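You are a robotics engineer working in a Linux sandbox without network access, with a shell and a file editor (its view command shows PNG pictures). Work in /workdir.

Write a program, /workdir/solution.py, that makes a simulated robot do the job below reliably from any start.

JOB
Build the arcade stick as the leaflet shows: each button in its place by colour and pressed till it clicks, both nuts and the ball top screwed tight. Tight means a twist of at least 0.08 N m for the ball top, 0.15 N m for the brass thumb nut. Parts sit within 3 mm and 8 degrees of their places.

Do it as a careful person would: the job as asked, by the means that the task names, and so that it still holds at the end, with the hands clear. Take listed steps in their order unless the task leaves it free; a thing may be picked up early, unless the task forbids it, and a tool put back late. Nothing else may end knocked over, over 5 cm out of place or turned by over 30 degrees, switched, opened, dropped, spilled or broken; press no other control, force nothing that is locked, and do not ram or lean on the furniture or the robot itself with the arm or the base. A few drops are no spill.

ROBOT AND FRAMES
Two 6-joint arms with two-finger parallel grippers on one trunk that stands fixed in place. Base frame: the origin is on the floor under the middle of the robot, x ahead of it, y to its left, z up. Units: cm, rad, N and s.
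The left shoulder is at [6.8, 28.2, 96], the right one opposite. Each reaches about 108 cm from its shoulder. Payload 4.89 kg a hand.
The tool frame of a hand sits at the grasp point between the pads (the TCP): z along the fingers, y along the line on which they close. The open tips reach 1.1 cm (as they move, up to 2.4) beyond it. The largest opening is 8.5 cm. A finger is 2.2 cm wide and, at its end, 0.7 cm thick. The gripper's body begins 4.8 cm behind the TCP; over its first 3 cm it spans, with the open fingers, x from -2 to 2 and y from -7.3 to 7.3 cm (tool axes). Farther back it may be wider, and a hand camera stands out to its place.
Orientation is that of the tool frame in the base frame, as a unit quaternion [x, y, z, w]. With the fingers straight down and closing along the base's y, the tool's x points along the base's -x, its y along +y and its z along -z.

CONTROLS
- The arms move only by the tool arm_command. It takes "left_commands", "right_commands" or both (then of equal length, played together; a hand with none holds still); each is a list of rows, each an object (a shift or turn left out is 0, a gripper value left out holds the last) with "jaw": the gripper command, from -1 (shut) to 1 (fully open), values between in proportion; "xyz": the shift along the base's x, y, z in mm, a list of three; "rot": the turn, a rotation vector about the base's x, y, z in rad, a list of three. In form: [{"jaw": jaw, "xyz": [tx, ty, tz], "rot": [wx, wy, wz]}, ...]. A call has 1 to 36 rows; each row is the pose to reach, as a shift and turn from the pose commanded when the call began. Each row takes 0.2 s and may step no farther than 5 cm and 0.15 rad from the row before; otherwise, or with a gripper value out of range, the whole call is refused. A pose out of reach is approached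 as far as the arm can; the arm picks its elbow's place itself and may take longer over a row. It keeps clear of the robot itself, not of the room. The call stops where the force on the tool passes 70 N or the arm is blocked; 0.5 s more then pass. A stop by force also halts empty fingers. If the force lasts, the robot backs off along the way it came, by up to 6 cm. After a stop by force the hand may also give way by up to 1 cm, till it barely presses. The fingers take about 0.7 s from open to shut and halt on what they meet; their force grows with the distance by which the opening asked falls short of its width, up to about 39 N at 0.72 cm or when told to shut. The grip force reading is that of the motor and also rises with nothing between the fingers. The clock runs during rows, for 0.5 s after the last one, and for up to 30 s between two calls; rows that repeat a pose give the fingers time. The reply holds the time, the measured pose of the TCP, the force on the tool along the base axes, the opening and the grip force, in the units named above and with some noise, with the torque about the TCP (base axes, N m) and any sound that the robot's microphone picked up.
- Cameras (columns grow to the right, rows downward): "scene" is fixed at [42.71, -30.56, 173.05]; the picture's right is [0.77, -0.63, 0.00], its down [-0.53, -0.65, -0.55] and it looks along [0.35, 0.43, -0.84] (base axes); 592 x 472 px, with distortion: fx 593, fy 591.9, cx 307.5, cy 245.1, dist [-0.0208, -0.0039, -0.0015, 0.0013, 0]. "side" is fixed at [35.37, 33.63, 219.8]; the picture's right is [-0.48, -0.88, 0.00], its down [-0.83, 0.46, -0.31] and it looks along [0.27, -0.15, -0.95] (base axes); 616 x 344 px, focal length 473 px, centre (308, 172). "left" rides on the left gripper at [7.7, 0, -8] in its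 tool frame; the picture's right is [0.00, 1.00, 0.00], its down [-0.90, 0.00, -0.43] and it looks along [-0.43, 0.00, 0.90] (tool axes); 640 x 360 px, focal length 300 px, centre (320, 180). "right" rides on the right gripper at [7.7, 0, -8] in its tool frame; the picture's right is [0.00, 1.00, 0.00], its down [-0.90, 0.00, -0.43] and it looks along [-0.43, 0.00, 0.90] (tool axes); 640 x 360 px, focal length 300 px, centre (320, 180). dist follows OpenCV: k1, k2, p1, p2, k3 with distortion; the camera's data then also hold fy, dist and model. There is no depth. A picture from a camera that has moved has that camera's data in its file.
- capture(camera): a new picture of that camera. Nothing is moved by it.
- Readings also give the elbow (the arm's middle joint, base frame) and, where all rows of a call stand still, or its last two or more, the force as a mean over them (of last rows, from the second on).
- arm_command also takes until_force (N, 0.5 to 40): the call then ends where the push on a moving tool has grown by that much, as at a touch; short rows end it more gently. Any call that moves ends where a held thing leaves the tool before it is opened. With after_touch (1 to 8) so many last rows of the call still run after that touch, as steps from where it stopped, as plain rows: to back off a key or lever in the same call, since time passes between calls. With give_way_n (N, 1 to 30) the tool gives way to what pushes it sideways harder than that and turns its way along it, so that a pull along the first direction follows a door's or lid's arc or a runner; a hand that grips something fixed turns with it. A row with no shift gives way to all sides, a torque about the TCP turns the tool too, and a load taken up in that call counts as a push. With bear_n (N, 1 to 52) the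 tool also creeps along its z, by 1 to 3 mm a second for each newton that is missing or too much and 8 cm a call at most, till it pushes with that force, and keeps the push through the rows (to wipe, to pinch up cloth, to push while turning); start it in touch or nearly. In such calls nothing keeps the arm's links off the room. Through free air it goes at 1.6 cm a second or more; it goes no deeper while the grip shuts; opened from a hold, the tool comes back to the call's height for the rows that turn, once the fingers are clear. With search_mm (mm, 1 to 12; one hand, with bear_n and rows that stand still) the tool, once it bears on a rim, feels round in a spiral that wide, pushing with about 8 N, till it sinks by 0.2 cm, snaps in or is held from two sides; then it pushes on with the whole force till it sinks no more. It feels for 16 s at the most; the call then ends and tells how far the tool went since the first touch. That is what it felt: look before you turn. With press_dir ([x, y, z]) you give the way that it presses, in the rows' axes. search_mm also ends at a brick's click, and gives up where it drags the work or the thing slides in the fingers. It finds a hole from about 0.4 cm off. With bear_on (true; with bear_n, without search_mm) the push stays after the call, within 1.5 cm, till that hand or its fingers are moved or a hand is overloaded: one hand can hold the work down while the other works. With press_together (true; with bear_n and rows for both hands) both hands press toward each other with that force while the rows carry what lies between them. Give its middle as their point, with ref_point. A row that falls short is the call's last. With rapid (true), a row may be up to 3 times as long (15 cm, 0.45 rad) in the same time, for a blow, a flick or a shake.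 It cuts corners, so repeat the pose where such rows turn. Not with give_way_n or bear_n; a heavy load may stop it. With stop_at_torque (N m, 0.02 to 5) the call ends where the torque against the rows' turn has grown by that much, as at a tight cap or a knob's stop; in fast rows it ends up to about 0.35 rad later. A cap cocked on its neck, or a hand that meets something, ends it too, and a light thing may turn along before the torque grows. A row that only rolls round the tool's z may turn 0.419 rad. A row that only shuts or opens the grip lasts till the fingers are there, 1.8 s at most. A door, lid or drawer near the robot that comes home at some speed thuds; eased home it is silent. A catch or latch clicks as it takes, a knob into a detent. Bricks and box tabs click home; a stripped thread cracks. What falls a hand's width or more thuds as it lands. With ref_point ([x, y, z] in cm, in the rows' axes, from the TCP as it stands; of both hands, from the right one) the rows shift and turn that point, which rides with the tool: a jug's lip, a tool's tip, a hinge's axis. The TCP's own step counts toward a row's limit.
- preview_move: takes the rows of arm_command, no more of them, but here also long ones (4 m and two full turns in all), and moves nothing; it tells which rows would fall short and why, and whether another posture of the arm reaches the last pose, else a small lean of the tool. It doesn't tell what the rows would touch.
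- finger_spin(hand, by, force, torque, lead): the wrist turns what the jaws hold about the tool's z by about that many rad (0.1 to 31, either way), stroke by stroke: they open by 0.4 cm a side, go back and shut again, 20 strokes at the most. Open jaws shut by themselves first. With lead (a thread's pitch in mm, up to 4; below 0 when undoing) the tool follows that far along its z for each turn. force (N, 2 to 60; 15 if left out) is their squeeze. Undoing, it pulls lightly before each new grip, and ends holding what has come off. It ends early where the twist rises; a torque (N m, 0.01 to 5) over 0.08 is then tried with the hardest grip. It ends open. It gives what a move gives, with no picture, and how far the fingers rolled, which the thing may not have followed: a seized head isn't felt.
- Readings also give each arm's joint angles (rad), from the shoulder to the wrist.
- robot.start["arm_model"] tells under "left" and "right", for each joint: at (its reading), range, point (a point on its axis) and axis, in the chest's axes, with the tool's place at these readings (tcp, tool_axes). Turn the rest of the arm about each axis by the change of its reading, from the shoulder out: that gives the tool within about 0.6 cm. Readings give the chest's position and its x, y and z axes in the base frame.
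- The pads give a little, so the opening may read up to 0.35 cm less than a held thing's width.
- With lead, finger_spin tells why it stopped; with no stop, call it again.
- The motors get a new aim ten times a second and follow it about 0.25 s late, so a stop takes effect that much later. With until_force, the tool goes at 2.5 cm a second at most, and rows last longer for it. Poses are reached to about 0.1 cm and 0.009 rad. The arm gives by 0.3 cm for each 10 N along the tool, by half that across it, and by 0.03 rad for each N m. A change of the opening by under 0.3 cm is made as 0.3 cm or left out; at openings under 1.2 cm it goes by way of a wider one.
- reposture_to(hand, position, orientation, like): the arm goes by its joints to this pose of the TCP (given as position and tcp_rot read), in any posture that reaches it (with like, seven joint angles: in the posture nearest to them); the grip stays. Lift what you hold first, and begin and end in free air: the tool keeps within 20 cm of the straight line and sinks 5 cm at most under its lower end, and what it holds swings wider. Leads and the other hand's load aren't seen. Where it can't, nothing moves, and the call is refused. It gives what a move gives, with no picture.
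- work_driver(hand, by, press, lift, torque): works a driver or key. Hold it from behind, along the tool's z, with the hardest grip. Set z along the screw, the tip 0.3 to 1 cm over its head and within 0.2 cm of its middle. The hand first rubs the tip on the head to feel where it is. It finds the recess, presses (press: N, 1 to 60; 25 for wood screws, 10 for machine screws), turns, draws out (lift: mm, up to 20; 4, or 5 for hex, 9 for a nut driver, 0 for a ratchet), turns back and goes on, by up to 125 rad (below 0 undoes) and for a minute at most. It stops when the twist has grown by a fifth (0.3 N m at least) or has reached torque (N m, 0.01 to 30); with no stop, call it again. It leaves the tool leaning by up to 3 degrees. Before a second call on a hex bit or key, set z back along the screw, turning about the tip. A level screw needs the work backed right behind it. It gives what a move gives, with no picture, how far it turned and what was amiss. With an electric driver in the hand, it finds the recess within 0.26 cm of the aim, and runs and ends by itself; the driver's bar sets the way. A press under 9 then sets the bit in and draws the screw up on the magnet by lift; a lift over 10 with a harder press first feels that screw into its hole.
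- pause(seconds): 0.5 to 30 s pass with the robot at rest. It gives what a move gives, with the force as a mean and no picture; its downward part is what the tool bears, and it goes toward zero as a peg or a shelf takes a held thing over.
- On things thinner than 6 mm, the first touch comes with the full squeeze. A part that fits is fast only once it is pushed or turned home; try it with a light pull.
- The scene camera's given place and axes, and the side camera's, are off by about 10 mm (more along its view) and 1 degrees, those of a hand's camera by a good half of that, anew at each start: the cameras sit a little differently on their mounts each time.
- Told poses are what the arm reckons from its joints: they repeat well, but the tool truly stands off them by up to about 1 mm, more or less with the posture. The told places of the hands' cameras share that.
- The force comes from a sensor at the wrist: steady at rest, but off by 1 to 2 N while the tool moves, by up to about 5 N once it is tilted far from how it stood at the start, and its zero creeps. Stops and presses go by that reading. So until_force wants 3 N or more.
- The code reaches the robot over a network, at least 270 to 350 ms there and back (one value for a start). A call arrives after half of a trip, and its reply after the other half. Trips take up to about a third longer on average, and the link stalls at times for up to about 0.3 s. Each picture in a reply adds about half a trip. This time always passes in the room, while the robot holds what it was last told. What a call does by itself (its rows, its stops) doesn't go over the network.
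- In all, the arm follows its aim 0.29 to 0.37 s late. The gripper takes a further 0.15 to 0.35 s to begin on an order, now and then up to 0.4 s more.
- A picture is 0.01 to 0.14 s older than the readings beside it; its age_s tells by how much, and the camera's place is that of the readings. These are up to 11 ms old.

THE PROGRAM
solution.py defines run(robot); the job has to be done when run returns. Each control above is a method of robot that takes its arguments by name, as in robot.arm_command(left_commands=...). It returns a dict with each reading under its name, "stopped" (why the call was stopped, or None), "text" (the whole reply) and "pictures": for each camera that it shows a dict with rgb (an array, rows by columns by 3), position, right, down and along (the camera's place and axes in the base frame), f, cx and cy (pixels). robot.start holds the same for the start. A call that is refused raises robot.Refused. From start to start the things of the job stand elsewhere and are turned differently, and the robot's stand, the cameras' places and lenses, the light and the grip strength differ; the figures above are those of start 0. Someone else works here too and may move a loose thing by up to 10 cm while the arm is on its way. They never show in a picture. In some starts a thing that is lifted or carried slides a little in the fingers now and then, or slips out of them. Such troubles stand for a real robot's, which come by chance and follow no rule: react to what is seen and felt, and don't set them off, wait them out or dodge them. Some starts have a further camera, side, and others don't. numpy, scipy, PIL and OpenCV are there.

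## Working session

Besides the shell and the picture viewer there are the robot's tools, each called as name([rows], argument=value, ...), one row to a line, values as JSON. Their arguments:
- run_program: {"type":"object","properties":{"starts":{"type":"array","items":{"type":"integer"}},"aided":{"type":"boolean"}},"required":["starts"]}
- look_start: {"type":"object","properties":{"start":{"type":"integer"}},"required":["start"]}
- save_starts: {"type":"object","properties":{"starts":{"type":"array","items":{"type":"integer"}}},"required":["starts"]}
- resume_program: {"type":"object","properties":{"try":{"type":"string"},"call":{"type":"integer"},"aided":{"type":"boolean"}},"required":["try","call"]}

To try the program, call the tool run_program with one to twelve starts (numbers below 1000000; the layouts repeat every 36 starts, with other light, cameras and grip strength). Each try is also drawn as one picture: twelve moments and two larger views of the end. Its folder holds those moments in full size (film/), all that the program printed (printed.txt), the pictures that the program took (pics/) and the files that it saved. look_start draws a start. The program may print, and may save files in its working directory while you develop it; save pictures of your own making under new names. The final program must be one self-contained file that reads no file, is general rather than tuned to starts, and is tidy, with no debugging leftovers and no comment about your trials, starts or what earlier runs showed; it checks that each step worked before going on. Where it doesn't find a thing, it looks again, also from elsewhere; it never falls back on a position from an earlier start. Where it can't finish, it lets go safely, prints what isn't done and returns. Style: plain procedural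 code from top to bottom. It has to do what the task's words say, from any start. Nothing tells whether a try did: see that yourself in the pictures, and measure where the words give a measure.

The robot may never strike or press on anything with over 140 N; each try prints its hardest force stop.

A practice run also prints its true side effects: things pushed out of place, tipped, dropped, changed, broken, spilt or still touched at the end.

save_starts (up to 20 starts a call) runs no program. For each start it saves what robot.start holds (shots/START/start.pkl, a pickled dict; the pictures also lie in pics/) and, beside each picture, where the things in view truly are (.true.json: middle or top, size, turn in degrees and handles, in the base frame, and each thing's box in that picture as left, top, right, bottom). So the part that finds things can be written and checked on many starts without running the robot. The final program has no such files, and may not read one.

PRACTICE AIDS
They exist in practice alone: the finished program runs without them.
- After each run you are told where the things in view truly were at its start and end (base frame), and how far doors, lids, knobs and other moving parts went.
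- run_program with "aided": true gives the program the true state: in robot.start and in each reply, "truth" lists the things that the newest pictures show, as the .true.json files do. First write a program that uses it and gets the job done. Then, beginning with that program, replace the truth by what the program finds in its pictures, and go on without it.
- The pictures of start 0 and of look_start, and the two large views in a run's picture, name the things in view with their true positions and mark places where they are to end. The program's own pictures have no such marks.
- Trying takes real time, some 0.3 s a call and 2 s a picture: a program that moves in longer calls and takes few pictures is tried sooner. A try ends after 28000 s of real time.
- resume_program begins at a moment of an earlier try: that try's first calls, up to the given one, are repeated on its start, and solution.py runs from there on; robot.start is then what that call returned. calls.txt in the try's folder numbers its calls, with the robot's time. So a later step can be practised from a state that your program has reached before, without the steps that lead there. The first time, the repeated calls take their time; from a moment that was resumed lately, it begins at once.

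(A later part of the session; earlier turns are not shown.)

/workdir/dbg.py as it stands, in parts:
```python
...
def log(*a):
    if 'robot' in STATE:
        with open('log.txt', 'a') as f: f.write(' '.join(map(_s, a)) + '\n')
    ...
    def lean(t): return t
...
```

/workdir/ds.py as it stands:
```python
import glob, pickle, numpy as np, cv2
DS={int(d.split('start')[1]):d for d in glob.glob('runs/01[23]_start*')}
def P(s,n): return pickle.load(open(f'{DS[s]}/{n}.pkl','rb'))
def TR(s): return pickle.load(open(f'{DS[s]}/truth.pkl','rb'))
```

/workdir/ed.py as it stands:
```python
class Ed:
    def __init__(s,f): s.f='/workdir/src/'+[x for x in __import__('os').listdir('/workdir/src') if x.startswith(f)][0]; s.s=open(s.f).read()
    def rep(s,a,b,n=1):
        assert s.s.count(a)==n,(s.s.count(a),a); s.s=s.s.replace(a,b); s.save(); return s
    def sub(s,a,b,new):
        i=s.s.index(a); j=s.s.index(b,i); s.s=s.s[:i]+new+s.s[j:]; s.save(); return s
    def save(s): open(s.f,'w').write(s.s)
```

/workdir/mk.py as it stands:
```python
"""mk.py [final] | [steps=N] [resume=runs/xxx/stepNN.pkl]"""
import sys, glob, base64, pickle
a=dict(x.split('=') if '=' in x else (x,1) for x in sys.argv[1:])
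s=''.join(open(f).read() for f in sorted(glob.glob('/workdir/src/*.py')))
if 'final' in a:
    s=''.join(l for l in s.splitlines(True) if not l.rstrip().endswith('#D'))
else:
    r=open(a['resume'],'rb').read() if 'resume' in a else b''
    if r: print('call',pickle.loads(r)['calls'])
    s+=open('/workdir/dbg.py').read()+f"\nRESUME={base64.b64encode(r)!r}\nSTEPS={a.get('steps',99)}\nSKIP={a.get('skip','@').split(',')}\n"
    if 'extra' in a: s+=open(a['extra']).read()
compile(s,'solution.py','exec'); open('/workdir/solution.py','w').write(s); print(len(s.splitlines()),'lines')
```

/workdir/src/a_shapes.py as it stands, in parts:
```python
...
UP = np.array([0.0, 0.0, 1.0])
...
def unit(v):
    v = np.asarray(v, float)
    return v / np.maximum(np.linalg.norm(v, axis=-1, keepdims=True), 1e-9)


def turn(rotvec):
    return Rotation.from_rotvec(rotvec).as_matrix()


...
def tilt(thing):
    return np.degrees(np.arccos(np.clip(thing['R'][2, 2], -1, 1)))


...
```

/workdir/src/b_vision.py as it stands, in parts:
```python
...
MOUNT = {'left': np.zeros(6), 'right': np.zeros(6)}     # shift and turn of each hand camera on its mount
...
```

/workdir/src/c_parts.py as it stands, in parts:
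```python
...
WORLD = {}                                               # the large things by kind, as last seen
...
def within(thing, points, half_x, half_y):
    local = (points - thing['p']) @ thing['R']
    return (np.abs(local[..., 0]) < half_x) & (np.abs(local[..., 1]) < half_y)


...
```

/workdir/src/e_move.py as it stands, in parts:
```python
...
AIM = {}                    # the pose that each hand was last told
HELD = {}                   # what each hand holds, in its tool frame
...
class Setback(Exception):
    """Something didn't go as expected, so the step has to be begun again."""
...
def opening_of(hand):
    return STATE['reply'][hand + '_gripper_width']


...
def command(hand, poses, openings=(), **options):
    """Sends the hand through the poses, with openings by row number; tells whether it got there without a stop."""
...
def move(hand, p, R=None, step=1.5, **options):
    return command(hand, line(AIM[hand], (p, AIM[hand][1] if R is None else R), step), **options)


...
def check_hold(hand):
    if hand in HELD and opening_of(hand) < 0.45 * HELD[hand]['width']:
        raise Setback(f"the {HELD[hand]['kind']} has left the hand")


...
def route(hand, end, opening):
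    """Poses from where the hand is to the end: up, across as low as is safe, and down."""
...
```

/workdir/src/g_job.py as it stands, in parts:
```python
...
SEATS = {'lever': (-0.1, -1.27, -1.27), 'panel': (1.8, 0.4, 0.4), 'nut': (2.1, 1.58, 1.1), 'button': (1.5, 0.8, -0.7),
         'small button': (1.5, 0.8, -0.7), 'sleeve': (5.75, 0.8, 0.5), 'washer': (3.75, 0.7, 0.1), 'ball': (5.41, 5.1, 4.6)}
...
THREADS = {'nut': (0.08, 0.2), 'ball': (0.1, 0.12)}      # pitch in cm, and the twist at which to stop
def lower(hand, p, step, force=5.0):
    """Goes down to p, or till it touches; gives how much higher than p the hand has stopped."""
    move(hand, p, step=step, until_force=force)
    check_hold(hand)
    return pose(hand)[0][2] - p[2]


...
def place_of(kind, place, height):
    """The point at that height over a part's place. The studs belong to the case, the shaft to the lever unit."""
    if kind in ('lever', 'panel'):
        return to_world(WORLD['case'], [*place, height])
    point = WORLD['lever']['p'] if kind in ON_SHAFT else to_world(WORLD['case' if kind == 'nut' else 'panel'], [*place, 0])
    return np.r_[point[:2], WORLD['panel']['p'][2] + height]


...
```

```bash
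cd /workdir && cat > e4.py <<'EOF'
from ed import Ed
f=Ed('f')
f.rep("""        if part['kind'] == spot['kind'] == 'ball' and tilt(part) < 1 and within(WORLD['panel'], part['p'], 14, 9):
            part['R'] = spot['R']
""","""        if part['kind'] == 'ball' and tilt(part) < 1 and within(WORLD['panel'], part['p'], 14, 9):
            # On the mat a ball top whose hole doesn't show stands on its collar; among the buttons it may lean.
            part['R'] = spot['R'] if spot['kind'] == 'ball' else turn([0, 0.2, 0])
""")
g=Ed('g')
g.rep("""            if kind == 'ball' and np.linalg.norm(strayed[:2]) > 0.2:
                move(hand, p + short * UP + 0.15 * unit(strayed * [1, 1, 0]))
""","""            if kind == 'ball' and short < allowed:
                # The lever gives way to the search, so the ball top is brought back over its foot and felt again.
                p = p + min(np.linalg.norm(strayed[:2]), 0.15) * unit(strayed * [1, 1, 0])
                move(hand, p + max(short, 0.05) * UP)
                short = lower(hand, p - 0.1 * UP, 0.05, 4.0) - 0.1
                log('  felt again', short)  #D
""")
g.rep("""    kind = HELD.pop(hand)['kind']
    pitch, twist = THREADS[kind]
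""","""    held = HELD.pop(hand)
    kind = held['kind']
    pitch, twist = THREADS[kind]
""")
g.rep("""                return turned
    raise Setback(f'the {kind} does not get tight')
""","""                return
    if move(hand, AIM[hand][0] + 1.5 * UP, step=0.1, until_force=4):
        HELD[hand] = held
    raise Setback(f'the {kind} does not get tight')
""")
EOF
python3 e4.py; grep -n "searched" -B3 -A6 runs/023*/log.txt | grep -v pic | cut -c1-170 | grep -A8 -B4 "searched" | tail -90; ls runs | tail -15
```

```text
runs/023_start110/log.txt-370-  base [-0.12 -0.02  0.  ] 0.02 0.85
runs/023_start110/log.txt-371-  aim miss [ 0.01 -0.05  0.01] [-0.24  0.15  0.11]
runs/023_start110/log.txt-372-  short 4.11 [ 0.02 -0.05  4.11]
runs/023_start110/log.txt:373:  searched -0.28 [-0.1  -0.1  -0.28]
runs/023_start110/log.txt-376-  seen [-0.02 -0.08 -0.  ] 0.76 0.80
runs/023_start110/log.txt-377-== the grey washer at (-7.8, -0.6) left 2 try 0 call 489 t 1379.10 real 1953
--
runs/023_start123/log.txt-43-  base [-0.03  0.02 -0.  ] 0.03 0.68
runs/023_start123/log.txt-44-  aim miss [ 0.02  0.03 -0.06] [ 0.14 -0.23 -0.3 ]
runs/023_start123/log.txt-45-  short 1.04 [0.04 0.01 1.04]
runs/023_start123/log.txt:46:  searched -0.05 [-0.34  0.02 -0.05]
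runs/023_start123/log.txt-49-placed lever [-0.01 -0.   -0.03] 0.69 0.81
runs/023_start123/log.txt-50-== the panel left 17 try 0 call 52 t 143.90 real 195
--
runs/023_start127/log.txt-361-  base [-0.03 -0.01 -0.  ] 0.00 0.88
runs/023_start127/log.txt-362-  aim miss [-0.05 -0.02  0.03] [-0.28 -0.03 -0.11]
runs/023_start127/log.txt-363-  short 4.07 [-0.05  0.01  4.07]
runs/023_start127/log.txt:364:  searched -0.33 [-0.09 -0.02 -0.33]
runs/023_start127/log.txt-367-  seen [-0.1  -0.01  0.01] 0.70 0.90
runs/023_start127/log.txt-368-== the grey washer at (-7.8, -0.6) left 2 try 0 call 448 t 1150.50 real 1656
--
runs/023_start140/log.txt-501-  base [-0.01 -0.03 -0.  ] -0.03 0.88
runs/023_start140/log.txt-502-  aim miss [-0.04  0.    0.02] [ 0.41 -0.06 -0.06]
runs/023_start140/log.txt-503-  short 0.35 [-0.04  0.06  0.35]
runs/023_start140/log.txt:504:  searched 0.24 [-0.59 -0.29  0.24]
runs/023_start140/log.txt-506-  in hand [-0.02 -0.01 -0.01] [-0.  0. -0.] 0.45
runs/023_start140/log.txt-507-  base [-0.02  0.02 -0.  ] 0.01 0.91
runs/023_start140/log.txt-508-  aim miss [ 0.    0.05 -0.01] [-0.16  0.02 -0.17]
runs/023_start140/log.txt-509-  short 0.27 [0.03 0.03 0.27]
runs/023_start140/log.txt:510:  searched 0.16 [0.28 0.36 0.16]
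runs/023_start140/log.txt-512-  in hand [-0.02 -0.01 -0.03] [-0.  0. -0.] 0.40
runs/023_start140/log.txt-513-  base [ 0.01 -0.02 -0.  ] -0.01 0.89
runs/023_start140/log.txt-514-  aim miss [ 0.01 -0.02  0.01] [-0.09 -0.34 -0.29]
runs/023_start140/log.txt-515-  short 0.18 [ 0.03 -0.05  0.18]
runs/023_start140/log.txt:516:  searched 0.16 [ 0.   -0.15  0.16]
runs/023_start140/log.txt-517-False
runs/023_start140/log.txt-518-TROUBLE the ball did not go into its place
runs/023_start140/log.txt-519-== the red ball at (-7.8, -0.6) left 1 try 3 call 633 t 1681.20 real 2269
runs/023_start140/log.txt-522-examined panel [81.5   9.96 81.17] -90.26 0.93
022_start18
022_start3
022_start9
023_start110
023_start114
023_start115
023_start118
023_start120
023_start121
023_start123
023_start124
023_start125
023_start127
023_start134
023_start140
```

```bash
cd /workdir && for d in runs/01[5-9]* runs/02*; do [ -f $d/log.txt ] && awk -v d=$d '/^== /{s=$0} /searched|  short/{ if (s ~ /ball/) print d, $0}' $d/log.txt; done | cut -c1-120 | awk '{ if ($3>0.14 || $2=="searched") print}' | head -50; grep -n "bear_n" runs/023_start140/moves.txt | grep search | cut -c1-600
```

```text
runs/018_start39   short 0.29 [0.03 0.01 0.29] (0.40 0.50 0.60)
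runs/018_start39   searched 0.10 [ 0.58 -0.37  0.1 ]
runs/018_start61   short 0.27 [ 0.01 -0.02  0.27] (-0.50 0.70 0.90)
runs/018_start61   searched 0.34 [0.19 0.23 0.34]
runs/018_start61   short 0.23 [ 0.01 -0.04  0.23] (-0.60 0.80 0.50)
runs/018_start61   searched 0.20 [ 0.06 -0.08  0.2 ]
runs/018_start61   short 0.20 [ 0.05 -0.05  0.2 ] (-0.10 0.10 0.70)
runs/018_start61   searched 0.19 [ 0.06 -0.06  0.19]
runs/019_start73   short 0.24 [-0.05 -0.05  0.24]
runs/019_start73   searched -0.04 [ 0.18  0.15 -0.04]
runs/019_start77   short 0.25 [-0.06 -0.03  0.25]
runs/019_start77   searched -0.03 [ 0.07  0.18 -0.03]
runs/023_start140   short 0.35 [-0.04  0.06  0.35]
runs/023_start140   searched 0.24 [-0.59 -0.29  0.24]
runs/023_start140   short 0.27 [0.03 0.03 0.27]
runs/023_start140   searched 0.16 [0.28 0.36 0.16]
runs/023_start140   short 0.18 [ 0.03 -0.05  0.18]
runs/023_start140   searched 0.16 [ 0.   -0.15  0.16]
456:613 1614.70 left 3 () {'bear_n': 8, 'search_mm': 4, 'press_dir': [0, 0, -1]} [80.29 17.48 87.98] miss [-0.55 -0.35 -0.11] [-0.07 -0.57 -0.12] F (0.20 0.40 8.10) w 3.64 None (the left tool went since the first touch: [-0.55, -0.32, -0.09])
462:620 1641.70 left 3 () {'bear_n': 8, 'search_mm': 4, 'press_dir': [0, 0, -1]} [81.15 18.15 87.9 ] miss [ 0.25  0.33 -0.11] [-0.14 -0.21 -0.  ] F (-1.10 1.30 6.50) w 3.60 None (the left tool went since the first touch: [0.28, 0.32, -0.11])
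468:627 1668.80 left 3 () {'bear_n': 8, 'search_mm': 4, 'press_dir': [0, 0, -1]} [80.88 17.62 87.9 ] miss [-0.03 -0.1  -0.02] [ 0.1  -0.13 -0.92] F (-0.20 -1.60 9.60) w 3.60 None (the left tool went since the first touch: [-0.04, -0.11, -0.03])
```

```bash
cd /workdir && cat > e4.py <<'EOF'
from ed import Ed
g=Ed('g')
g.sub("            if kind == 'ball' and short < allowed:\n","        if short < allowed:\n            return","""            if kind == 'ball' and np.linalg.norm(strayed[:2]) > 0.2:
                # The lever leans along with the search, so it is stood up again.
                move(hand, p + short * UP + 0.15 * unit(strayed * [1, 1, 0]))
""")
EOF
python3 e4.py; diff src/g_job.py src_bak3/g_job.py
cat > x_drop.py <<'EOF'

_insert = insert
def insert(plan, place):
    hand = plan['hand']; kind = HELD[hand]['kind']
    if kind in DROPS:
        DROPS.remove(kind)
        rng = np.random.default_rng(int(1e4 * MOUNT['left'][0] ** 2) + len(kind))
        over = (4.5 if kind == 'panel' else SEATS[kind][0]) + 1.8
        R = plan['set_R']; p = place_of(kind, place, over) - R @ HELD[hand]['p']
        poses = route(hand, (p, R), opening_of(hand)); f = rng.uniform(0.1, 0.85)
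        n = max(1, int(len(poses) * f)); log('DROP', kind, f, poses[n - 1][0])
        command(hand, poses + poses[-1:] * 6, {n - 1: HELD[hand]['opening'] + 0.3, min(n + 4, len(poses) + 3): 0})
        check_hold(hand)
        log('DROP FAILED')
    return _insert(plan, place)
DROPS = ['nut', 'small button', 'sleeve', 'washer', 'ball']
_mark = mark_step
EOF
grep -n "failures < 5" -A18 src/g_job.py | head -30; python3 mk.py extra=x_drop.py; cat lg2.sh
```

```text
134d133
<                 # The lever leans along with the search, so it is stood up again.
242,243c241
<     held = HELD.pop(hand)
<     kind = held['kind']
---
>     kind = HELD.pop(hand)['kind']
281,283c279
<                 return
<     if move(hand, AIM[hand][0] + 1.5 * UP, step=0.1, until_force=4):
<         HELD[hand] = held
---
>                 return turned
444:    while waiting and failures < 5:
445-        name, step = waiting[0]
446-        mark_step(name, len(waiting), failures)  #D
447-        try:
448-            step(failures)
449-            waiting, failures = waiting[1:], 0
450-        except Exception as trouble:
451-            log(not isinstance(trouble, Setback) and __import__('traceback').format_exc())  #D
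452-            print(f'Trouble with {name}: {trouble}.')
453-            log('TROUBLE', trouble)  #D
454-            failures += 1
455-            try:
456-                recover()
457-            except (Setback, robot.Refused) as trouble:
458-                print(f'While letting go: {trouble}.')
459-    park(STATE['working'])
460-    print('Not done: ' + '; '.join(name for name, _ in waiting) if waiting else 'The arcade stick is built.')
1873 lines
#!/bin/bash
# lg2.sh rundir [from-line] [width]: one line per step
grep -v -E "^spots|^  level|leaflet|^mat|^mount|^large|^False|aim miss|examined case|stroke|twist|identify|${4:-^xxx}" runs/$1/log.txt | tr -d '\n' | sed 's/  \[pic \([0-9]*\) call [0-9]*\]/ p\1/g; s/==/\n==/g; s/ left [0-9]* try/ try/g; s/  */ /g' | sed -n "${2:-3},\$p" | cut -c1-${3:-700}; echo
```

run_program(starts=[20,23,24,28,30,31])

```text
start 20: the program ran to its end; ended at 2049 s after 767 calls; force stops 0; side effects: none; picture: runs/024_start20/film.png
truly, at the start (base frame, cm): arcade stick case middle [86.4, 20.0, 78.9], turned -90.0 degrees; lever unit middle [67.8, 43.3, 79.8], turned -95.0 degrees; button panel middle [87.4, 51.0, 78.0], turned -90.0 degrees; shaft sleeve middle [63.1, 40.1, 77.7], turned -88.0 degrees; dust washer middle [68.9, 23.5, 77.9], turned -90.0 degrees; arcade button middle [98.1, -22.6, 77.1], turned -47.0 degrees; arcade button middle [79.4, -0.5, 77.1], turned -90.0 degrees; arcade button middle [94.4, -0.5, 77.1], turned -90.0 degrees; arcade button middle [86.9, -14.1, 77.1], turned -90.0 degrees; arcade button middle [81.8, -7.4, 77.1], turned -60.0 degrees; arcade button middle [88.8, -9.4, 77.1], turned -85.0 degrees; arcade button middle [86.9, -20.9, 77.1], turned -90.0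 degrees; arcade button middle [102.6, -5.1, 76.8], turned 145.0 degrees; small arcade button middle [94.4, -14.1, 77.1], turned -90.0 degrees; small arcade button middle [86.9, -0.5, 77.1], turned -90.0 degrees; ball top middle [68.9, 18.0, 78.3], turned -90.0 degrees
truly, at the end (base frame, cm): arcade stick case middle [86.4, 20.0, 78.9], turned -90.0 degrees; lever unit middle [85.9, 27.8, 80.6], turned -180.0 degrees; button panel middle [86.5, 20.0, 81.0], turned -90.0 degrees; shaft sleeve middle [75.4, 29.4, 76.2], turned 154.0 degrees; dust washer middle [69.0, 23.5, 77.9], turned -90.0 degrees; arcade button middle [86.3, 21.1, 80.5], turned -19.0 degrees; arcade button middle [87.8, 17.3, 80.5], turned -79.0 degrees; arcade button middle [87.8, 13.5, 80.5], turned -70.0 degrees; arcade button middle [82.3, 21.1, 80.5], turned -27.0 degrees; arcade button middle [87.2, 9.7, 80.5], turned -87.0 degrees; arcade button middle [83.8, 17.3, 80.5], turned 7.0 degrees; arcade button middle [83.8, 13.5, 80.5], turned -106.0 degrees; arcade button middle [83.2, 9.7, 80.5], turned -43.0 degrees; small arcade button middle [92.0, 17.3, 80.5], turned -138.0 degrees; small arcade button middle [92.0, 13.5, 80.5], turned -141.0 degrees; ball top middle [69.0, 18.0, 78.3], turned -90.0 degrees
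Trouble with the yellow nut at (-13.1, -7.0): the nut has left the hand.
Trouble with the white small button at (2.7, 5.5): the small button has left the hand.
Trouble with the black sleeve at (-7.8, -0.6): the sleeve has left the hand.
Trouble with the black sleeve at (-7.8, -0.6): the sleeve can not be reached.
Trouble with the black sleeve at (-7.8, -0.6): the sleeve can not be reached.
Trouble with the black sleeve at (-7.8, -0.6): the sleeve can not be reached.
Trouble with the black sleeve at (-7.8, -0.6): the sleeve can not be reached.
Not done: the black sleeve at (-7.8, -0.6); the grey washer at (-7.8, -0.6); the red ball at (-7.8, -0.6)

start 23: the program ran to its end; ended at 1843 s after 769 calls; force stops 0; side effects: none; picture: runs/024_start23/film.png
truly, at the start (base frame, cm): arcade stick case middle [71.4, 20.0, 78.9], turned -90.0 degrees; lever unit middle [50.7, 45.6, 79.8], turned -56.0 degrees; button panel middle [72.4, 51.0, 78.0], turned -90.0 degrees; shaft sleeve middle [58.7, 15.5, 77.7], turned -93.0 degrees; dust washer middle [53.9, 23.5, 77.9], turned -90.0 degrees; arcade button middle [80.5, -22.2, 77.1], turned 37.0 degrees; arcade button middle [64.4, -0.5, 77.1], turned -90.0 degrees; arcade button middle [76.3, 2.9, 77.1], turned -92.0 degrees; arcade button middle [66.1, -18.7, 77.1], turned -121.0 degrees; arcade button middle [58.2, -5.7, 77.1], turned -151.0 degrees; arcade button middle [66.3, -7.7, 77.1], turned 98.0 degrees; arcade button middle [72.0, -24.7, 77.1], turned 65.0 degrees; arcade button middle [80.0, -8.9, 77.1], turned -167.0 degrees; small arcade button middle [83.6, -15.7, 77.1], turned -150.0 degrees; small arcade button middle [69.9, 0.7, 77.1], turned -132.0 degrees; ball top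 middle [48.4, 14.2, 77.3], turned 52.0 degrees
truly, at the end (base frame, cm): arcade stick case middle [71.4, 20.1, 78.9], turned -90.0 degrees; lever unit middle [70.8, 27.9, 80.6], turned -180.0 degrees; button panel middle [71.3, 20.1, 81.0], turned -90.0 degrees; shaft sleeve middle [58.7, 15.6, 77.7], turned -76.0 degrees; dust washer middle [60.4, 16.6, 77.4], turned 172.0 degrees; arcade button middle [71.1, 21.2, 80.5], turned 81.0 degrees; arcade button middle [72.6, 17.4, 80.5], turned -82.0 degrees; arcade button middle [72.6, 13.6, 80.5], turned -42.0 degrees; arcade button middle [67.1, 21.2, 80.5], turned -80.0 degrees; arcade button middle [72.0, 9.8, 80.5], turned 178.0 degrees; arcade button middle [68.6, 17.4, 80.5], turned 95.0 degrees; arcade button middle [68.6, 13.6, 80.5], turned 47.0 degrees; arcade button middle [68.0, 9.8, 80.5], turned -90.0 degrees; small arcade button middle [76.8, 13.7, 80.5], turned -145.0 degrees; small arcade button middle [76.8, 17.5, 80.5], turned -66.0 degrees; ball top middle [48.4, 14.2, 77.3], turned 52.0 degrees
Trouble with the yellow nut at (-13.1, -7.0): the nut has left the hand.
Trouble with the white small button at (2.7, 5.5): the small button has left the hand.
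Trouble with the black sleeve at (-7.8, -0.6): the sleeve has left the hand.
Trouble with the grey washer at (-7.8, -0.6): the washer has left the hand.
Trouble with the grey washer at (-7.8, -0.6): no loose grey washer was found.
Trouble with the grey washer at (-7.8, -0.6): no loose grey washer was found.
Trouble with the grey washer at (-7.8, -0.6): no loose grey washer was found.
Trouble with the grey washer at (-7.8, -0.6): no loose grey washer was found.
Not done: the grey washer at (-7.8, -0.6); the red ball at (-7.8, -0.6)

start 24: the program ran to its end; ended at 1319 s after 517 calls; force stops 0; side effects: none; picture: runs/024_start24/film.png
truly, at the start (base frame, cm): arcade stick case middle [76.6, 11.2, 78.9], turned -90.0 degrees; lever unit middle [55.7, 50.9, 79.8], turned -35.0 degrees; button panel middle [77.6, 42.2, 78.0], turned -90.0 degrees; shaft sleeve middle [52.5, 22.9, 77.7], turned 44.0 degrees; dust washer middle [59.1, 14.6, 77.9], turned -90.0 degrees; arcade button middle [91.5, -33.5, 77.1], turned 27.0 degrees; arcade button middle [69.6, -8.0, 77.1], turned -20.0 degrees; arcade button middle [84.7, -9.3, 77.1], turned -90.0 degrees; arcade button middle [81.3, -24.2, 77.1], turned -119.0 degrees; arcade button middle [70.6, -17.3, 77.1], turned 17.0 degrees; arcade button middle [76.3, -17.6, 77.1], turned -69.0 degrees; arcade button middle [74.9, -37.7, 76.6], turned 177.0 degrees; arcade button middle [89.0, -17.0, 77.1], turned -159.0 degrees; small arcade button middle [91.5, -23.1, 77.1], turned -22.0 degrees; small arcade button middle [77.2, -9.3, 77.1], turned -90.0 degrees; ball top middle [57.6, 6.2, 78.3], turned 155.0 degrees
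truly, at the end (base frame, cm): arcade stick case middle [76.6, 11.2, 78.9], turned -90.0 degrees; lever unit middle [76.0, 19.0, 80.6], turned 180.0 degrees; button panel middle [76.7, 11.1, 81.0], turned -90.0 degrees; shaft sleeve middle [52.5, 22.9, 77.7], turned 44.0 degrees; dust washer middle [59.1, 14.6, 77.9], turned -90.0 degrees; arcade button middle [91.5, -33.5, 77.1], turned 27.0 degrees; arcade button middle [69.6, -8.0, 77.1], turned -20.0 degrees; arcade button middle [84.7, -9.3, 77.1], turned -90.0 degrees; arcade button middle [81.3, -24.2, 77.1], turned -119.0 degrees; arcade button middle [70.6, -17.3, 77.1], turned 17.0 degrees; arcade button middle [76.3, -17.6, 77.1], turned -69.0 degrees; arcade button middle [74.9, -37.7, 76.6], turned 177.0 degrees; arcade button middle [89.0, -17.0, 77.1], turned -159.0 degrees; small arcade button middle [91.5, -23.1, 77.1], turned -22.0 degrees; small arcade button middle [77.2, -9.3, 77.1], turned -90.0 degrees; ball top middle [57.7, 6.2, 78.3], turned 155.0 degrees
Trouble with the yellow nut at (-13.1, -7.0): the nut has left the hand.
Trouble with the yellow nut at (13.1, 7.0): no loose yellow nut was found.
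Trouble with the yellow nut at (13.1, 7.0): no loose yellow nut was found.
Trouble with the yellow nut at (13.1, 7.0): the fingers met something beside the nut.
Trouble with the yellow nut at (13.1, 7.0): no loose yellow nut was found.
Trouble with the yellow nut at (13.1, 7.0): no loose yellow nut was found.
Not done: the yellow nut at (13.1, 7.0); the white small button at (2.7, 5.5); the white small button at (6.5, 5.5); the teal button at (-1.1, -0.2); the orange button at (2.7, 1.3); the yellow button at (6.5, 1.3); the purple button at (10.3, 0.7); the purple button at (-1.1, -4.2); the yellow button at (2.7, -2.7); the teal button at (6.5, -2.7); the orange button at (10.3, -3.3); the black sleeve at (-7.8, -0.6); the grey washer at (-7.8, -0.6); the red ball at (-7.8, -0.6)

start 28: the program ran to its end; ended at 1050 s after 435 calls; force stops 0; side effects: none; picture: runs/024_start28/film.png
truly, at the start (base frame, cm): arcade stick case middle [71.4, 20.0, 78.9], turned -90.0 degrees; lever unit middle [52.7, 47.1, 79.8], turned 139.0 degrees; button panel middle [72.4, 51.0, 78.0], turned -90.0 degrees; shaft sleeve middle [57.1, 27.4, 77.7], turned -67.0 degrees; dust washer middle [53.9, 23.5, 77.9], turned -90.0 degrees; arcade button middle [89.1, -24.9, 76.6], turned -88.0 degrees; arcade button middle [64.4, -0.5, 77.1], turned -90.0 degrees; arcade button middle [83.4, -0.2, 77.1], turned -127.0 degrees; arcade button middle [69.3, -19.2, 77.1], turned -174.0 degrees; arcade button middle [62.9, -9.6, 77.1], turned -154.0 degrees; arcade button middle [76.5, -8.9, 77.1], turned -156.0 degrees; arcade button middle [71.6, -24.9, 77.1], turned 167.0 degrees; arcade button middle [85.7, -6.1, 77.1], turned -18.0 degrees; small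 arcade button middle [83.3, -18.7, 77.1], turned 76.0 degrees; small arcade button middle [77.2, 1.0, 77.1], turned 31.0 degrees; ball top middle [48.1, 18.8, 77.3], turned -79.0 degrees
truly, at the end (base frame, cm): arcade stick case middle [71.4, 20.0, 78.9], turned -90.0 degrees; lever unit middle [70.8, 27.8, 80.6], turned 0.0 degrees; button panel middle [71.4, 20.1, 81.0], turned -90.0 degrees; shaft sleeve middle [57.1, 27.4, 77.7], turned -67.0 degrees; dust washer middle [53.9, 23.5, 77.9], turned -90.0 degrees; arcade button middle [89.1, -24.9, 76.6], turned -88.0 degrees; arcade button middle [64.4, -0.5, 77.1], turned -90.0 degrees; arcade button middle [83.4, -0.2, 77.1], turned -127.0 degrees; arcade button middle [69.3, -19.2, 77.1], turned -174.0 degrees; arcade button middle [62.9, -9.6, 77.1], turned -154.0 degrees; arcade button middle [76.5, -8.9, 77.1], turned -156.0 degrees; arcade button middle [71.6, -24.9, 77.1], turned 167.0 degrees; arcade button middle [85.7, -6.1, 77.1], turned -18.0 degrees; small arcade button middle [83.3, -18.7, 77.1], turned 76.0 degrees; small arcade button middle [77.2, 1.0, 77.1], turned 31.0 degrees; ball top middle [48.1, 18.8, 77.3], turned -79.0 degrees
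Trouble with the yellow nut at (-13.1, -7.0): the nut has left the hand.
Trouble with the yellow nut at (13.1, 7.0): no loose yellow nut was found.
Trouble with the yellow nut at (13.1, 7.0): no loose yellow nut was found.
Trouble with the yellow nut at (13.1, 7.0): no loose yellow nut was found.
Trouble with the yellow nut at (13.1, 7.0): no loose yellow nut was found.
Trouble with the yellow nut at (13.1, 7.0): no loose yellow nut was found.
Not done: the yellow nut at (13.1, 7.0); the white small button at (2.7, 5.5); the white small button at (6.5, 5.5); the teal button at (-1.1, -0.2); the orange button at (2.7, 1.3); the yellow button at (6.5, 1.3); the purple button at (10.3, 0.7); the purple button at (-1.1, -4.2); the yellow button at (2.7, -2.7); the teal button at (6.5, -2.7); the orange button at (10.3, -3.3); the black sleeve at (-7.8, -0.6); the grey washer at (-7.8, -0.6); the red ball at (-7.8, -0.6)

start 30: the program ran to its end; ended at 2111 s after 868 calls; force stops 0; side effects: none; picture: runs/024_start30/film.png
truly, at the start (base frame, cm): arcade stick case middle [81.4, 20.0, 78.9], turned -90.0 degrees; lever unit middle [61.5, 50.1, 79.8], turned -83.0 degrees; button panel middle [82.4, 51.0, 78.0], turned -90.0 degrees; shaft sleeve middle [57.9, 33.9, 77.7], turned 18.0 degrees; dust washer middle [63.9, 23.5, 77.9], turned -90.0 degrees; arcade button middle [95.2, -25.2, 77.1], turned -54.0 degrees; arcade button middle [74.4, -0.5, 77.1], turned -90.0 degrees; arcade button middle [89.4, -0.5, 77.1], turned -90.0 degrees; arcade button middle [77.1, -15.1, 77.1], turned -70.0 degrees; arcade button middle [69.1, -8.3, 77.1], turned -109.0 degrees; arcade button middle [87.2, -6.9, 77.1], turned -81.0 degrees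; arcade button middle [80.1, -27.3, 76.8], turned 163.0 degrees; arcade button middle [95.2, -9.5, 77.1], turned -13.0 degrees; small arcade button middle [92.3, -17.1, 77.1], turned 71.0 degrees; small arcade button middle [81.9, -0.5, 77.1], turned -90.0 degrees; ball top middle [67.5, 12.2, 77.3], turned -118.0 degrees
truly, at the end (base frame, cm): arcade stick case middle [81.4, 20.0, 78.9], turned -90.0 degrees; lever unit middle [80.8, 27.8, 80.6], turned -180.0 degrees; button panel middle [81.4, 20.1, 81.0], turned -90.0 degrees; shaft sleeve middle [80.7, 27.8, 81.7], turned 68.0 degrees; dust washer middle [73.9, 28.0, 81.3], turned -93.0 degrees; arcade button middle [81.2, 21.2, 80.5], turned -10.0 degrees; arcade button middle [82.7, 17.4, 80.5], turned -75.0 degrees; arcade button middle [78.7, 17.4, 80.5], turned -63.0 degrees; arcade button middle [77.2, 21.2, 80.5], turned -46.0 degrees; arcade button middle [82.1, 9.8, 80.5], turned -141.0 degrees; arcade button middle [82.7, 13.6, 80.5], turned -123.0 degrees; arcade button middle [78.7, 13.6, 80.5], turned 94.0 degrees; arcade button middle [78.1, 9.8, 80.5], turned 9.0 degrees; small arcade button middle [86.9, 17.4, 80.5], turned 93.0 degrees; small arcade button middle [86.9, 13.6, 80.5], turned -163.0 degrees; ball top middle [67.6, 12.2, 77.3], turned -115.0 degrees
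Trouble with the yellow nut at (-13.1, -7.0): the nut has left the hand.
Trouble with the white small button at (2.7, 5.5): the small button has left the hand.
Trouble with the teal button at (6.5, -2.7): the button is not where it was.
Trouble with the black sleeve at (-7.8, -0.6): the sleeve has left the hand.
Trouble with the black sleeve at (-7.8, -0.6): no loose black sleeve was found.
Trouble with the grey washer at (-7.8, -0.6): the washer has left the hand.
Trouble with the grey washer at (-7.8, -0.6): the washer is not between the pads.
Trouble with the grey washer at (-7.8, -0.6): the washer is not between the pads.
Trouble with the grey washer at (-7.8, -0.6): the washer is not between the pads.
Trouble with the grey washer at (-7.8, -0.6): the washer is not between the pads.
Not done: the grey washer at (-7.8, -0.6); the red ball at (-7.8, -0.6)

start 31: the program ran to its end; ended at 1140 s after 429 calls; force stops 0; side effects: none; picture: runs/024_start31/film.png
truly, at the start (base frame, cm): arcade stick case middle [81.4, 20.0, 78.9], turned -90.0 degrees; lever unit middle [60.4, 55.0, 79.8], turned 85.0 degrees; button panel middle [82.4, 51.0, 78.0], turned -90.0 degrees; shaft sleeve middle [57.5, 40.1, 77.7], turned 149.0 degrees; dust washer middle [63.9, 23.5, 77.9], turned -90.0 degrees; arcade button middle [87.7, -19.5, 77.1], turned 118.0 degrees; arcade button middle [74.4, -0.5, 77.1], turned -90.0 degrees; arcade button middle [88.5, 2.1, 77.1], turned -19.0 degrees; arcade button middle [77.9, -14.0, 77.1], turned -101.0 degrees; arcade button middle [65.6, -2.5, 77.1], turned 125.0 degrees; arcade button middle [81.9, -7.3, 77.1], turned -90.0 degrees; arcade button middle [76.2, -22.4, 77.1], turned -157.0 degrees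; arcade button middle [89.4, -7.3, 77.1], turned -90.0 degrees; small arcade button middle [89.5, -12.6, 77.1], turned -121.0 degrees; small arcade button middle [78.9, 1.3, 77.1], turned 12.0 degrees; ball top middle [58.0, 16.3, 77.3], turned 125.0 degrees
truly, at the end (base frame, cm): arcade stick case middle [81.5, 20.0, 78.9], turned -90.0 degrees; lever unit middle [80.9, 27.7, 80.6], turned 0.0 degrees; button panel middle [81.4, 20.0, 81.0], turned -90.0 degrees; shaft sleeve middle [57.6, 40.1, 77.7], turned 149.0 degrees; dust washer middle [64.0, 23.5, 77.9], turned -90.0 degrees; arcade button middle [87.8, -19.5, 77.1], turned 118.0 degrees; arcade button middle [74.5, -0.5, 77.1], turned -90.0 degrees; arcade button middle [92.2, -3.4, 77.1], turned -19.0 degrees; arcade button middle [78.0, -14.0, 77.1], turned -101.0 degrees; arcade button middle [65.7, -2.5, 77.1], turned 125.0 degrees; arcade button middle [82.0, -7.3, 77.1], turned -90.0 degrees; arcade button middle [76.3, -22.4, 77.1], turned -157.0 degrees; arcade button middle [89.5, -7.3, 77.1], turned -90.0 degrees; small arcade button middle [86.7, 13.4, 81.9], turned -71.0 degrees; small arcade button middle [87.2, 17.3, 81.9], turned -72.0 degrees; ball top middle [58.1, 16.3, 77.3], turned 125.0 degrees
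Trouble with the yellow nut at (-13.1, -7.0): the nut has left the hand.
Trouble with the white small button at (2.7, 5.5): the small button has left the hand.
Trouble with the white small button at (6.5, 5.5): no loose white small button was found.
Trouble with the white small button at (6.5, 5.5): the small button is not seen down in its place.
Trouble with the white small button at (6.5, 5.5): the small button is not seen down in its place.
Trouble with the white small button at (6.5, 5.5): the small button is not seen down in its place.
Trouble with the white small button at (6.5, 5.5): the small button is not seen down in its place.
Not done: the white small button at (6.5, 5.5); the teal button at (-1.1, -0.2); the orange button at (2.7, 1.3); the yellow button at (6.5, 1.3); the purple button at (10.3, 0.7); the purple button at (-1.1, -4.2); the yellow button at (2.7, -2.7); the teal button at (6.5, -2.7); the orange button at (10.3, -3.3); the black sleeve at (-7.8, -0.6); the grey washer at (-7.8, -0.6); the red ball at (-7.8, -0.6)
```

```bash
cd /workdir; cat lib.py; for s in 24 28; do echo "#### $s"; ./lg2.sh 024_start$s 6 900; done
```

```text
import glob, pickle, time
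for _f in sorted(glob.glob('/workdir/src/*.py')): exec(compile(open(_f).read(),_f,'exec'))
from ds import DS,P,TR
np.set_printoptions(precision=3,suppress=True,linewidth=200)
def V(p,hand):
    r=p['reading']; return dict(develop(p,hand,np.array(r[hand+'_position']),Rotation.from_quat(r[hand+'_tcp_rot']).as_matrix(),r[hand+'_gripper_width']),rgb=p['rgb'])
def DV(s,n): return V(P(s,n),'right' if n[0] in 'RB' else 'left')
def truthof(s,name): return [t for t in TR(s) if t['name']==name]
def overlay(view,things,k=2,crop=None,others=(),span=2):
    im=(np.clip(view['light'],0,1)**(1/2.2)*255).astype(np.uint8)[:,:,::-1].copy()
    im=cv2.resize(im,None,fx=k,fy=k,interpolation=cv2.INTER_CUBIC)
    for t in things:
        m=find_edges(t,view,span,others)
        if not m: continue
        px=project(view,to_world(t,m['local']))
        for a,o,tr in zip(px,m['offset'],m['trust']):
            c=(0,255,0) if abs(o)<0.6 and tr>.5 else (0,255,255) if abs(o)<1.2 and tr>.3 else (0,0,255)
            cv2.circle(im,tuple(((a+.5)*k-.5).round().astype(int)),1 if k>3 else 0,c if k<=3 else (255,0,0) if c==(0,255,0) else c,-1)
    if crop is not None:
        c=(project(view,crop[0])*k).astype(int); w=int(crop[1]*k)
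        im=cv2.copyMakeBorder(im,2*w,2*w,2*w,2*w,cv2.BORDER_CONSTANT); c=np.clip(c,-w,[im.shape[1]-3*w,im.shape[0]-3*w])+2*w
        im=im[c[1]-w:c[1]+w,c[0]-w:c[0]+w]
    return im[::-1,::-1].copy()
def sheet(ims,cols,out='v/a.png'):
    H=max(i.shape[0] for i in ims); W=max(i.shape[1] for i in ims)
    o=[cv2.copyMakeBorder(i,0,H-i.shape[0]+2,0,W-i.shape[1]+2,cv2.BORDER_CONSTANT) for i in ims]
    while len(o)%cols: o.append(np.zeros_like(o[0]))
    cv2.imwrite('/workdir/'+out,np.vstack([np.hstack(o[i:i+cols]) for i in range(0,len(o),cols)]))
def lab(im,s): cv2.putText(im,str(s),(3,14),0,0.45,(0,0,0),3); cv2.putText(im,str(s),(3,14),0,0.45,(255,255,255),1); return im
def yawof(t): return np.degrees(bearing(t['R'][:,0]))
def edgecheck(items,groups,span=3):
    """items: [(thing,[views])]; groups: name->edge rows. prints displacement along the two face normals"""
    for name,rows in groups.items():
        sides={}
        for r in rows: sides.setdefault(tuple(r[3:9].round(2)) if not name.startswith('r') else 0,[]).append(r)
        for key,rr in sides.items():
            rr=np.array(rr); A=[];b=[];W=[]
            for t,views in items:
                sh=dict(t['shape'],edges=rr); tt=dict(t,shape=sh)
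                for v in views:
                    m=find_edges(tt,v,span)
                    if not m: continue
                    d=np.linalg.norm(m['local'][:,None]-rr[None,:,:3],axis=2); ok=d.min(1)<1e-6; j=d.argmin(1)
                    Pw=to_world(t,m['local']); p0=project(v,Pw)
                    a=np.stack([((project(v,Pw+0.01*rr[j,k:k+3]@t['R'].T)-p0)*m['normal']).sum(1)*100 for k in(3,6)],1)
                    A.append(a[ok]);b.append(m['offset'][ok]);W.append(m['trust'][ok])
            if not A or sum(map(len,A))<5: continue
            A,b,W=np.vstack(A),np.concatenate(b),np.concatenate(W); x=np.zeros(2)
            for tol in(3,2,1,.7,.5):
                w=W/(1+((b-A@x)/tol)**2)**2; H=A.T@(A*w[:,None])+np.eye(2)*300; x=np.linalg.solve(H,A.T@(b*w))
            print(name,key if key==0 else np.array(key[3:]),'n',len(b),'along face a,b',x,'sd',np.sqrt(np.diag(np.linalg.inv(H))),'mad',np.median(abs(b-A@x)).round(2),'trust',W.mean().round(2))
def section(v,t,w=2.4,k=150,step=.5):
    """picture rectified onto the plane through the thing's axis that faces the camera"""
    a=t['R'][:,2]; d=camera(v)[0]-t['p']; e=unit(np.cross(a,d))
    g=(np.arange(int(2*w*k))+.5)/k-w; X,Y=np.meshgrid(g,-g)
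    im=cv2.remap(v['rgb'][:,:,::-1],project(v,t['p']+X[...,None]*e+Y[...,None]*a).astype(np.float32),None,cv2.INTER_CUBIC).copy(); ov=im.copy()
    for x in np.arange(-4,4.1,step):
        c=int((x+w)*k); cv2.line(ov,(c,0),(c,9999),(0,0,255)); cv2.line(ov,(0,c),(9999,c),(0,0,255))
    return cv2.addWeighted(im,.7,ov,.3,0)
def usecal(s):
    cal=pickle.load(open('/workdir/cal.pkl','rb')); MOUNT['left'][:]=cal[s]['left']; MOUNT['right'][:]=cal[s].get('right',0); return cal[s]
def useworld(s):
    cal=usecal(s); WORLD.clear()
    for k in('case','panel','lever','strip'): WORLD[k]=make(k,*cal[k])
    WORLD['mat']=dict(p=WORLD['strip']['p']*[1,1,0]+[10,1.5,0],R=np.eye(3),half=np.array([18.5,45.5]))
exec(open('/workdir/dbg.py').read())
def log(*a): print(' '.join(map(_s,a)))
def metas(run):
    out=[]
    with open(glob.glob(f'/workdir/runs/{run}*')[0]+'/views.pkl','rb') as f:
        while True:
            try: out.append(pickle.load(f))
            except EOFError: return out
def RV(run,n,state=False):
    """picture n (1-based) of a run; state=True also loads the program's state at that time"""
    d=glob.glob(f'/workdir/runs/{run}*')[0]; m=metas(run)[n-1]
    fs=sorted((f for f in glob.glob(d+'/pics/*.png') if not f.split('/')[-1].startswith('000')),key=lambda f:int(f.split('/')[-1].split('_')[0]))
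    rgb=cv2.imread(fs[n-1])[:,:,::-1].copy()
    if state: load_state(m['state'])
    return dict(develop(dict(m,rgb=rgb),m['hand'],*m['pose'],m['opening']),rgb=rgb)
#### 24
== the yellow nut at (-13.1, -7.0) try 0 call 104 t 245.20 real 367 p43 p44inspected yellow [64.05 1.45 77.1 ] (nut [63.77 1.56 76.74] 0 1.27 0.04)take left nut lean [0.1 0. 0. ] cost 0.14 roll 31.36 p45 hover [-0.02 -0.04 -0.01] 0.79 0.86 width 2.31 landing [0.06 0.02 0.03]DROP nut 0.41 [63.74 1.52 85.95]TROUBLE the nut has left the hand
== the yellow nut at (-13.1, -7.0) try 1 call 115 t 275.10 real 411 p46 p47examined panel [76.75 11.11 81.22] -90.13 0.89 p48 p49 seen [ 0.02 -0.02 0.48] 0.10 0.00 p50 p51inspected yellow [64.28 -3.54 76.73] (nut [64.27 -3.52 76.75] 0 1.38 0.05)take left nut lean [12.11 12. 0. ] cost 4.34 roll -136.87 p52 hover [ 0.07 0.01 -0.01] 0.72 0.18 width 2.31 landing [-0.09 0. 0.01] p53 in hand [-0.01 -0. 0.02] [-0.02 -0.18 -0. ] 0.63 base [-0.04 -0.04 -0. ] -0.13 0.81 short 0.55 [-0.03 -0. 0.55] searched 0.10 [-0.05 -0.03 0.1 ] screw 3 3 p54 p55 seen [-0.14 -0.05 -0.02] 0.82 0.78
== the yellow nut at (13.1, 7.0) try 0 call 200 t 531.20 real 1150 p56 p57inspected yellow [68.73 20.38 82.75] None p58 p59inspected yellow [ 76.3 -17.55 77.1 ] (button [ 76.38 -17.6 77.08] 0 1.11 0.03) p60 p61inspected yellow [84.55 -9.55 77.1 ] (button [84.74 -9.27 77.11] 0 1.18 0.01) p62 p63 hole contrast 0.01 [-0.37 -0.85 -0.37]inspected yellow [62.53 5.46 77.1 ] None p64 p65 p66 p67 p68 p69 p70 p71 p72 p73 p74 p75 p76 p77 p78inspected yellow [84.8 -9.8 77.1] (button [84.65 -9.31 77.11] 0 1.17 0.01) p79 p80 hole contrast 0.00 [0.64 0. 0.77]inspected yellow [ 76.55 -17.55 77.1 ] (button [ 76.36 -17.58 77.12] 0 1.25 0.02) p81 p82 hole contrast 0.00 [0.64 0. 0.77]inspected yellow [62.55 5.45 77.1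 ] NoneTROUBLE no loose yellow nut was found
== the yellow nut at (13.1, 7.0) try 1 call 261 t 687.60 real 1342 p83 p84examined panel [76.71 11.13 81.21] -89.98 0.90 p85 p86 seen [ 0.03 -0.06 0.05] 0.15 0.16 p87 p88 p89 p90 p91 p92 p93 p94 p95 p96 p97 p98 p99 p100 p101inspected yellow [84.8 -9.55 77.1 ] (button [84.69 -9.31 77.08] 0 1.16 0.03) p102 p103 hole contrast 0.00 [0.64 0. 0.77]inspected yellow [ 76.55 -17.8 77.1 ] (button [ 76.38 -17.58 77.12] 0 1.28 0.02) p104 p105 hole contrast 0.00 [0.64 0. 0.77]inspected yellow [62.55 5.45 77.1 ] NoneTROUBLE no loose yellow nut was found
== the yellow nut at (13.1, 7.0) try 2 call 314 t 818.40 real 1514 p106 p107examined panel [76.73 11.1 81.23] -89.98 0.89 p108 p109 seen [ 0.01 -0.03 0.03] 0.16 0.16 p110 p111 p112 p113 p114 p115 p116 p117 p118 p119 p120 p121 p122 p123 p124 p125 p126 p127 p128 p129 hole contrast 0.05 [-0.94 -0.24 -0.24]inspected yellow [ 76.55 -17.3 77.1 ] (button [ 76.35 -17.58 77.14] 0 1.26 0.03) p130 p131inspected yellow [84.55 -9.55 77.1 ] (button [84.73 -9.28 77.09] 0 1.26 0.02) p132 p133 hole contrast 0.00 [0.64 0. 0.77]inspected yellow [62.55 5.7 77.1 ] (nut [62.82 5.65 76.7 ] 66 0.88 0.00)rearrange nut 66 [ 55.8 -10.8 76.7]take left nut lean [17.96 48. 0. ] cost 6.82 roll 23.16 p134 hover [-0.08 0.01 -0.01] 0.73 0.01TROUBLE the fingers met something beside the nut
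== the yellow nut at (13.1, 7.0) try 3 call 381 t 979.90 real 1732 p135 p136examined panel [76.73 11.12 81.21] -89.98 0.89 p137 p138 seen [-0.03 0.02 0.38] 0.14 0.18 p139 p140 hole contrast 0.01 [-0.37 -0.85 -0.37]inspected yellow [62.82 5.65 76.7 ] None p141 p142inspected yellow [73.55 -2.05 82.73] None p143 p144 p145 p146 p147 p148 p149 p150 p151 p152 p153 p154 p155 p156 p157 p158 p159 p160 p161 p162inspected yellow [84.8 -9.55 77.1 ] (button [84.67 -9.29 77.13] 0 1.10 0.03) p163 p164 hole contrast 0.06 [-0.31 0.56 -0.77]inspected yellow [ 76.55 -17.55 77.1 ] (button [ 76.36 -17.61 77.1 ] 0 1.26 0.01) p165 p166 hole contrast 0.00 [0.64 0. 0.77]inspected yellow [62.55 5.7 77.1 ] NoneTROUBLE no loose yellow nut was found
== the yellow nut at (13.1, 7.0) try 4 call 453 t 1158.90 real 1972 p167 p168examined panel [76.74 11.1 81.23] -89.97 0.86 p169 p170 seen [0.01 0.02 0.35] 0.16 0.19 p171 p172 p173 p174 p175 p176 p177 p178 p179 p180 p181 p182 p183 p184 p185 p186 p187 p188 p189 p190inspected yellow [84.8 -9.55 77.1 ] (button [84.67 -9.29 77.1 ] 0 1.11 0.00) p191 p192 hole contrast 0.00 [0.64 0. 0.77]inspected yellow [ 76.55 -17.8 77.1 ] (button [ 76.37 -17.61 77.1 ] 0 1.29 0.01) p193 p194 hole contrast 0.00 [0.64 0. 0.77]inspected yellow [62.55 5.7 77.1 ] NoneTROUBLE no loose yellow nut was found

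#### 28
== the yellow nut at (-13.1, -7.0) try 0 call 103 t 234.90 real 335 p43 p44inspected yellow [76.45 -9. 77.1 ] (button [76.48 -8.97 77.09] 0 1.29 0.02) p45 p46inspected yellow [49.7 8.5 77.1] (nut [49.7 8.43 76.67] 0 1.31 0.03)take left nut lean [0.14 0. 0. ] cost 0.22 roll 33.06 p47 hover [-0.02 0.02 -0. ] 0.76 0.81 width 2.27 landing [-0.04 -0.02 0.01]DROP nut 0.50 [53.62 15.01 84.89]TROUBLE the nut has left the hand
== the yellow nut at (-13.1, -7.0) try 1 call 118 t 276.90 real 392 p48 p49examined panel [71.43 20.01 81.22] -90.15 0.93 p50 p51 seen [-0.01 0.02 0.36] 0.14 0.00 p52 p53inspected yellow [62.36 29.62 77.1 ] None p54 p55inspected yellow [83.45 -0.25 77.1 ] (button [83.37 -0.27 77.07] 0 1.28 0.03) p56 p57inspected yellow [54.45 12.5 78.1 ] (nut [53.92 12.42 77.69] 0 1.31 0.01)take left nut lean [0.03 0. 0. ] cost 0.10 roll 5.01 p58 hover [ 0.01 0.01 -0. ] 0.81 0.70 width 2.31 landing [-0.01 -0.02 0.02] p59 in hand [ 0.05 -0.01 0.03] [-0.02 0.07 0. ] 0.70 base [-0.1 -0.01 0. ] 0.03 0.93 short -0.05 [ 0. -0.05 -0.05] screw 6 6 p60 p61 seen [-0.02 -0.04 -0.05] 0.82 0.79
== the yellow nut at (13.1, 7.0) try 0 call 180 t 474.10 real 907 p62 p63 p64 p65 p66 p67 p68 p69 p70 p71 p72 p73 p74 p75 p76inspected yellow [76.7 -9. 77.1] (button [76.5 -8.96 77.1 ] 0 1.27 0.01) p77 p78inspected yellow [83.45 -0.25 77.1 ] (button [83.42 -0.28 77.08] 0 1.24 0.02)TROUBLE no loose yellow nut was found
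== the yellow nut at (13.1, 7.0) try 1 call 218 t 559.20 real 1022 p79 p80examined panel [71.41 20.01 81.23] -90.03 0.93 p81 p82 seen [ 0. -0.05 0.03] 0.10 0.00 p83 p84 p85 p86 p87 p88 p89 p90 p91 p92 p93 p94 p95 p96 p97inspected yellow [76.7 -9. 77.1] (button [76.49 -8.96 77.1 ] 0 1.27 0.00) p98 p99inspected yellow [83.45 -0.25 77.1 ] (button [83.42 -0.28 77.05] 0 1.22 0.05)TROUBLE no loose yellow nut was found
== the yellow nut at (13.1, 7.0) try 2 call 264 t 659.10 real 1144 p100 p101examined panel [71.41 20.02 81.22] -90.04 0.92 p102 p103 seen [-0.01 0.02 0.39] 0.12 0.00 p104 p105 p106 p107 p108 p109 p110 p111 p112 p113 p114 p115 p116 p117 p118 p119 p120 p121 p122 p123inspected yellow [76.7 -9. 77.1] (button [76.49 -8.97 77.09] 0 1.26 0.02) p124 p125inspected yellow [83.45 -0.25 77.1 ] (button [83.44 -0.29 77.09] 0 1.25 0.02)TROUBLE no loose yellow nut was found
== the yellow nut at (13.1, 7.0) try 3 call 320 t 786.30 real 1307 p126 p127examined panel [71.41 20. 81.22] -90.03 0.93 p128 p129 seen [ 0.03 -0.04 0.05] 0.10 0.00 p130 p131 p132 p133 p134 p135 p136 p137 p138 p139 p140 p141 p142 p143 p144 p145 p146 p147 p148 p149inspected yellow [83.45 -0.25 77.1 ] (button [83.41 -0.28 77.06] 0 1.25 0.05) p150 p151inspected yellow [76.45 -9. 77.1 ] (button [76.5 -8.99 77.07] 0 1.20 0.04)TROUBLE no loose yellow nut was found
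== the yellow nut at (13.1, 7.0) try 4 call 377 t 916.30 real 1494 p152 p153examined panel [71.42 20.01 81.22] -90.09 0.93 p154 p155 seen [-0. 0.02 0.35] 0.13 0.00 p156 p157 p158 p159 p160 p161 p162 p163 p164 p165 p166 p167 p168 p169 p170 p171 p172 p173 p174 p175inspected yellow [83.45 -0.25 77.1 ] (button [83.41 -0.27 77.08] 0 1.25 0.03) p176 p177inspected yellow [76.45 -9. 77.1 ] (button [76.5 -8.98 77.08] 0 1.22 0.02)TROUBLE no loose yellow nut was found
```

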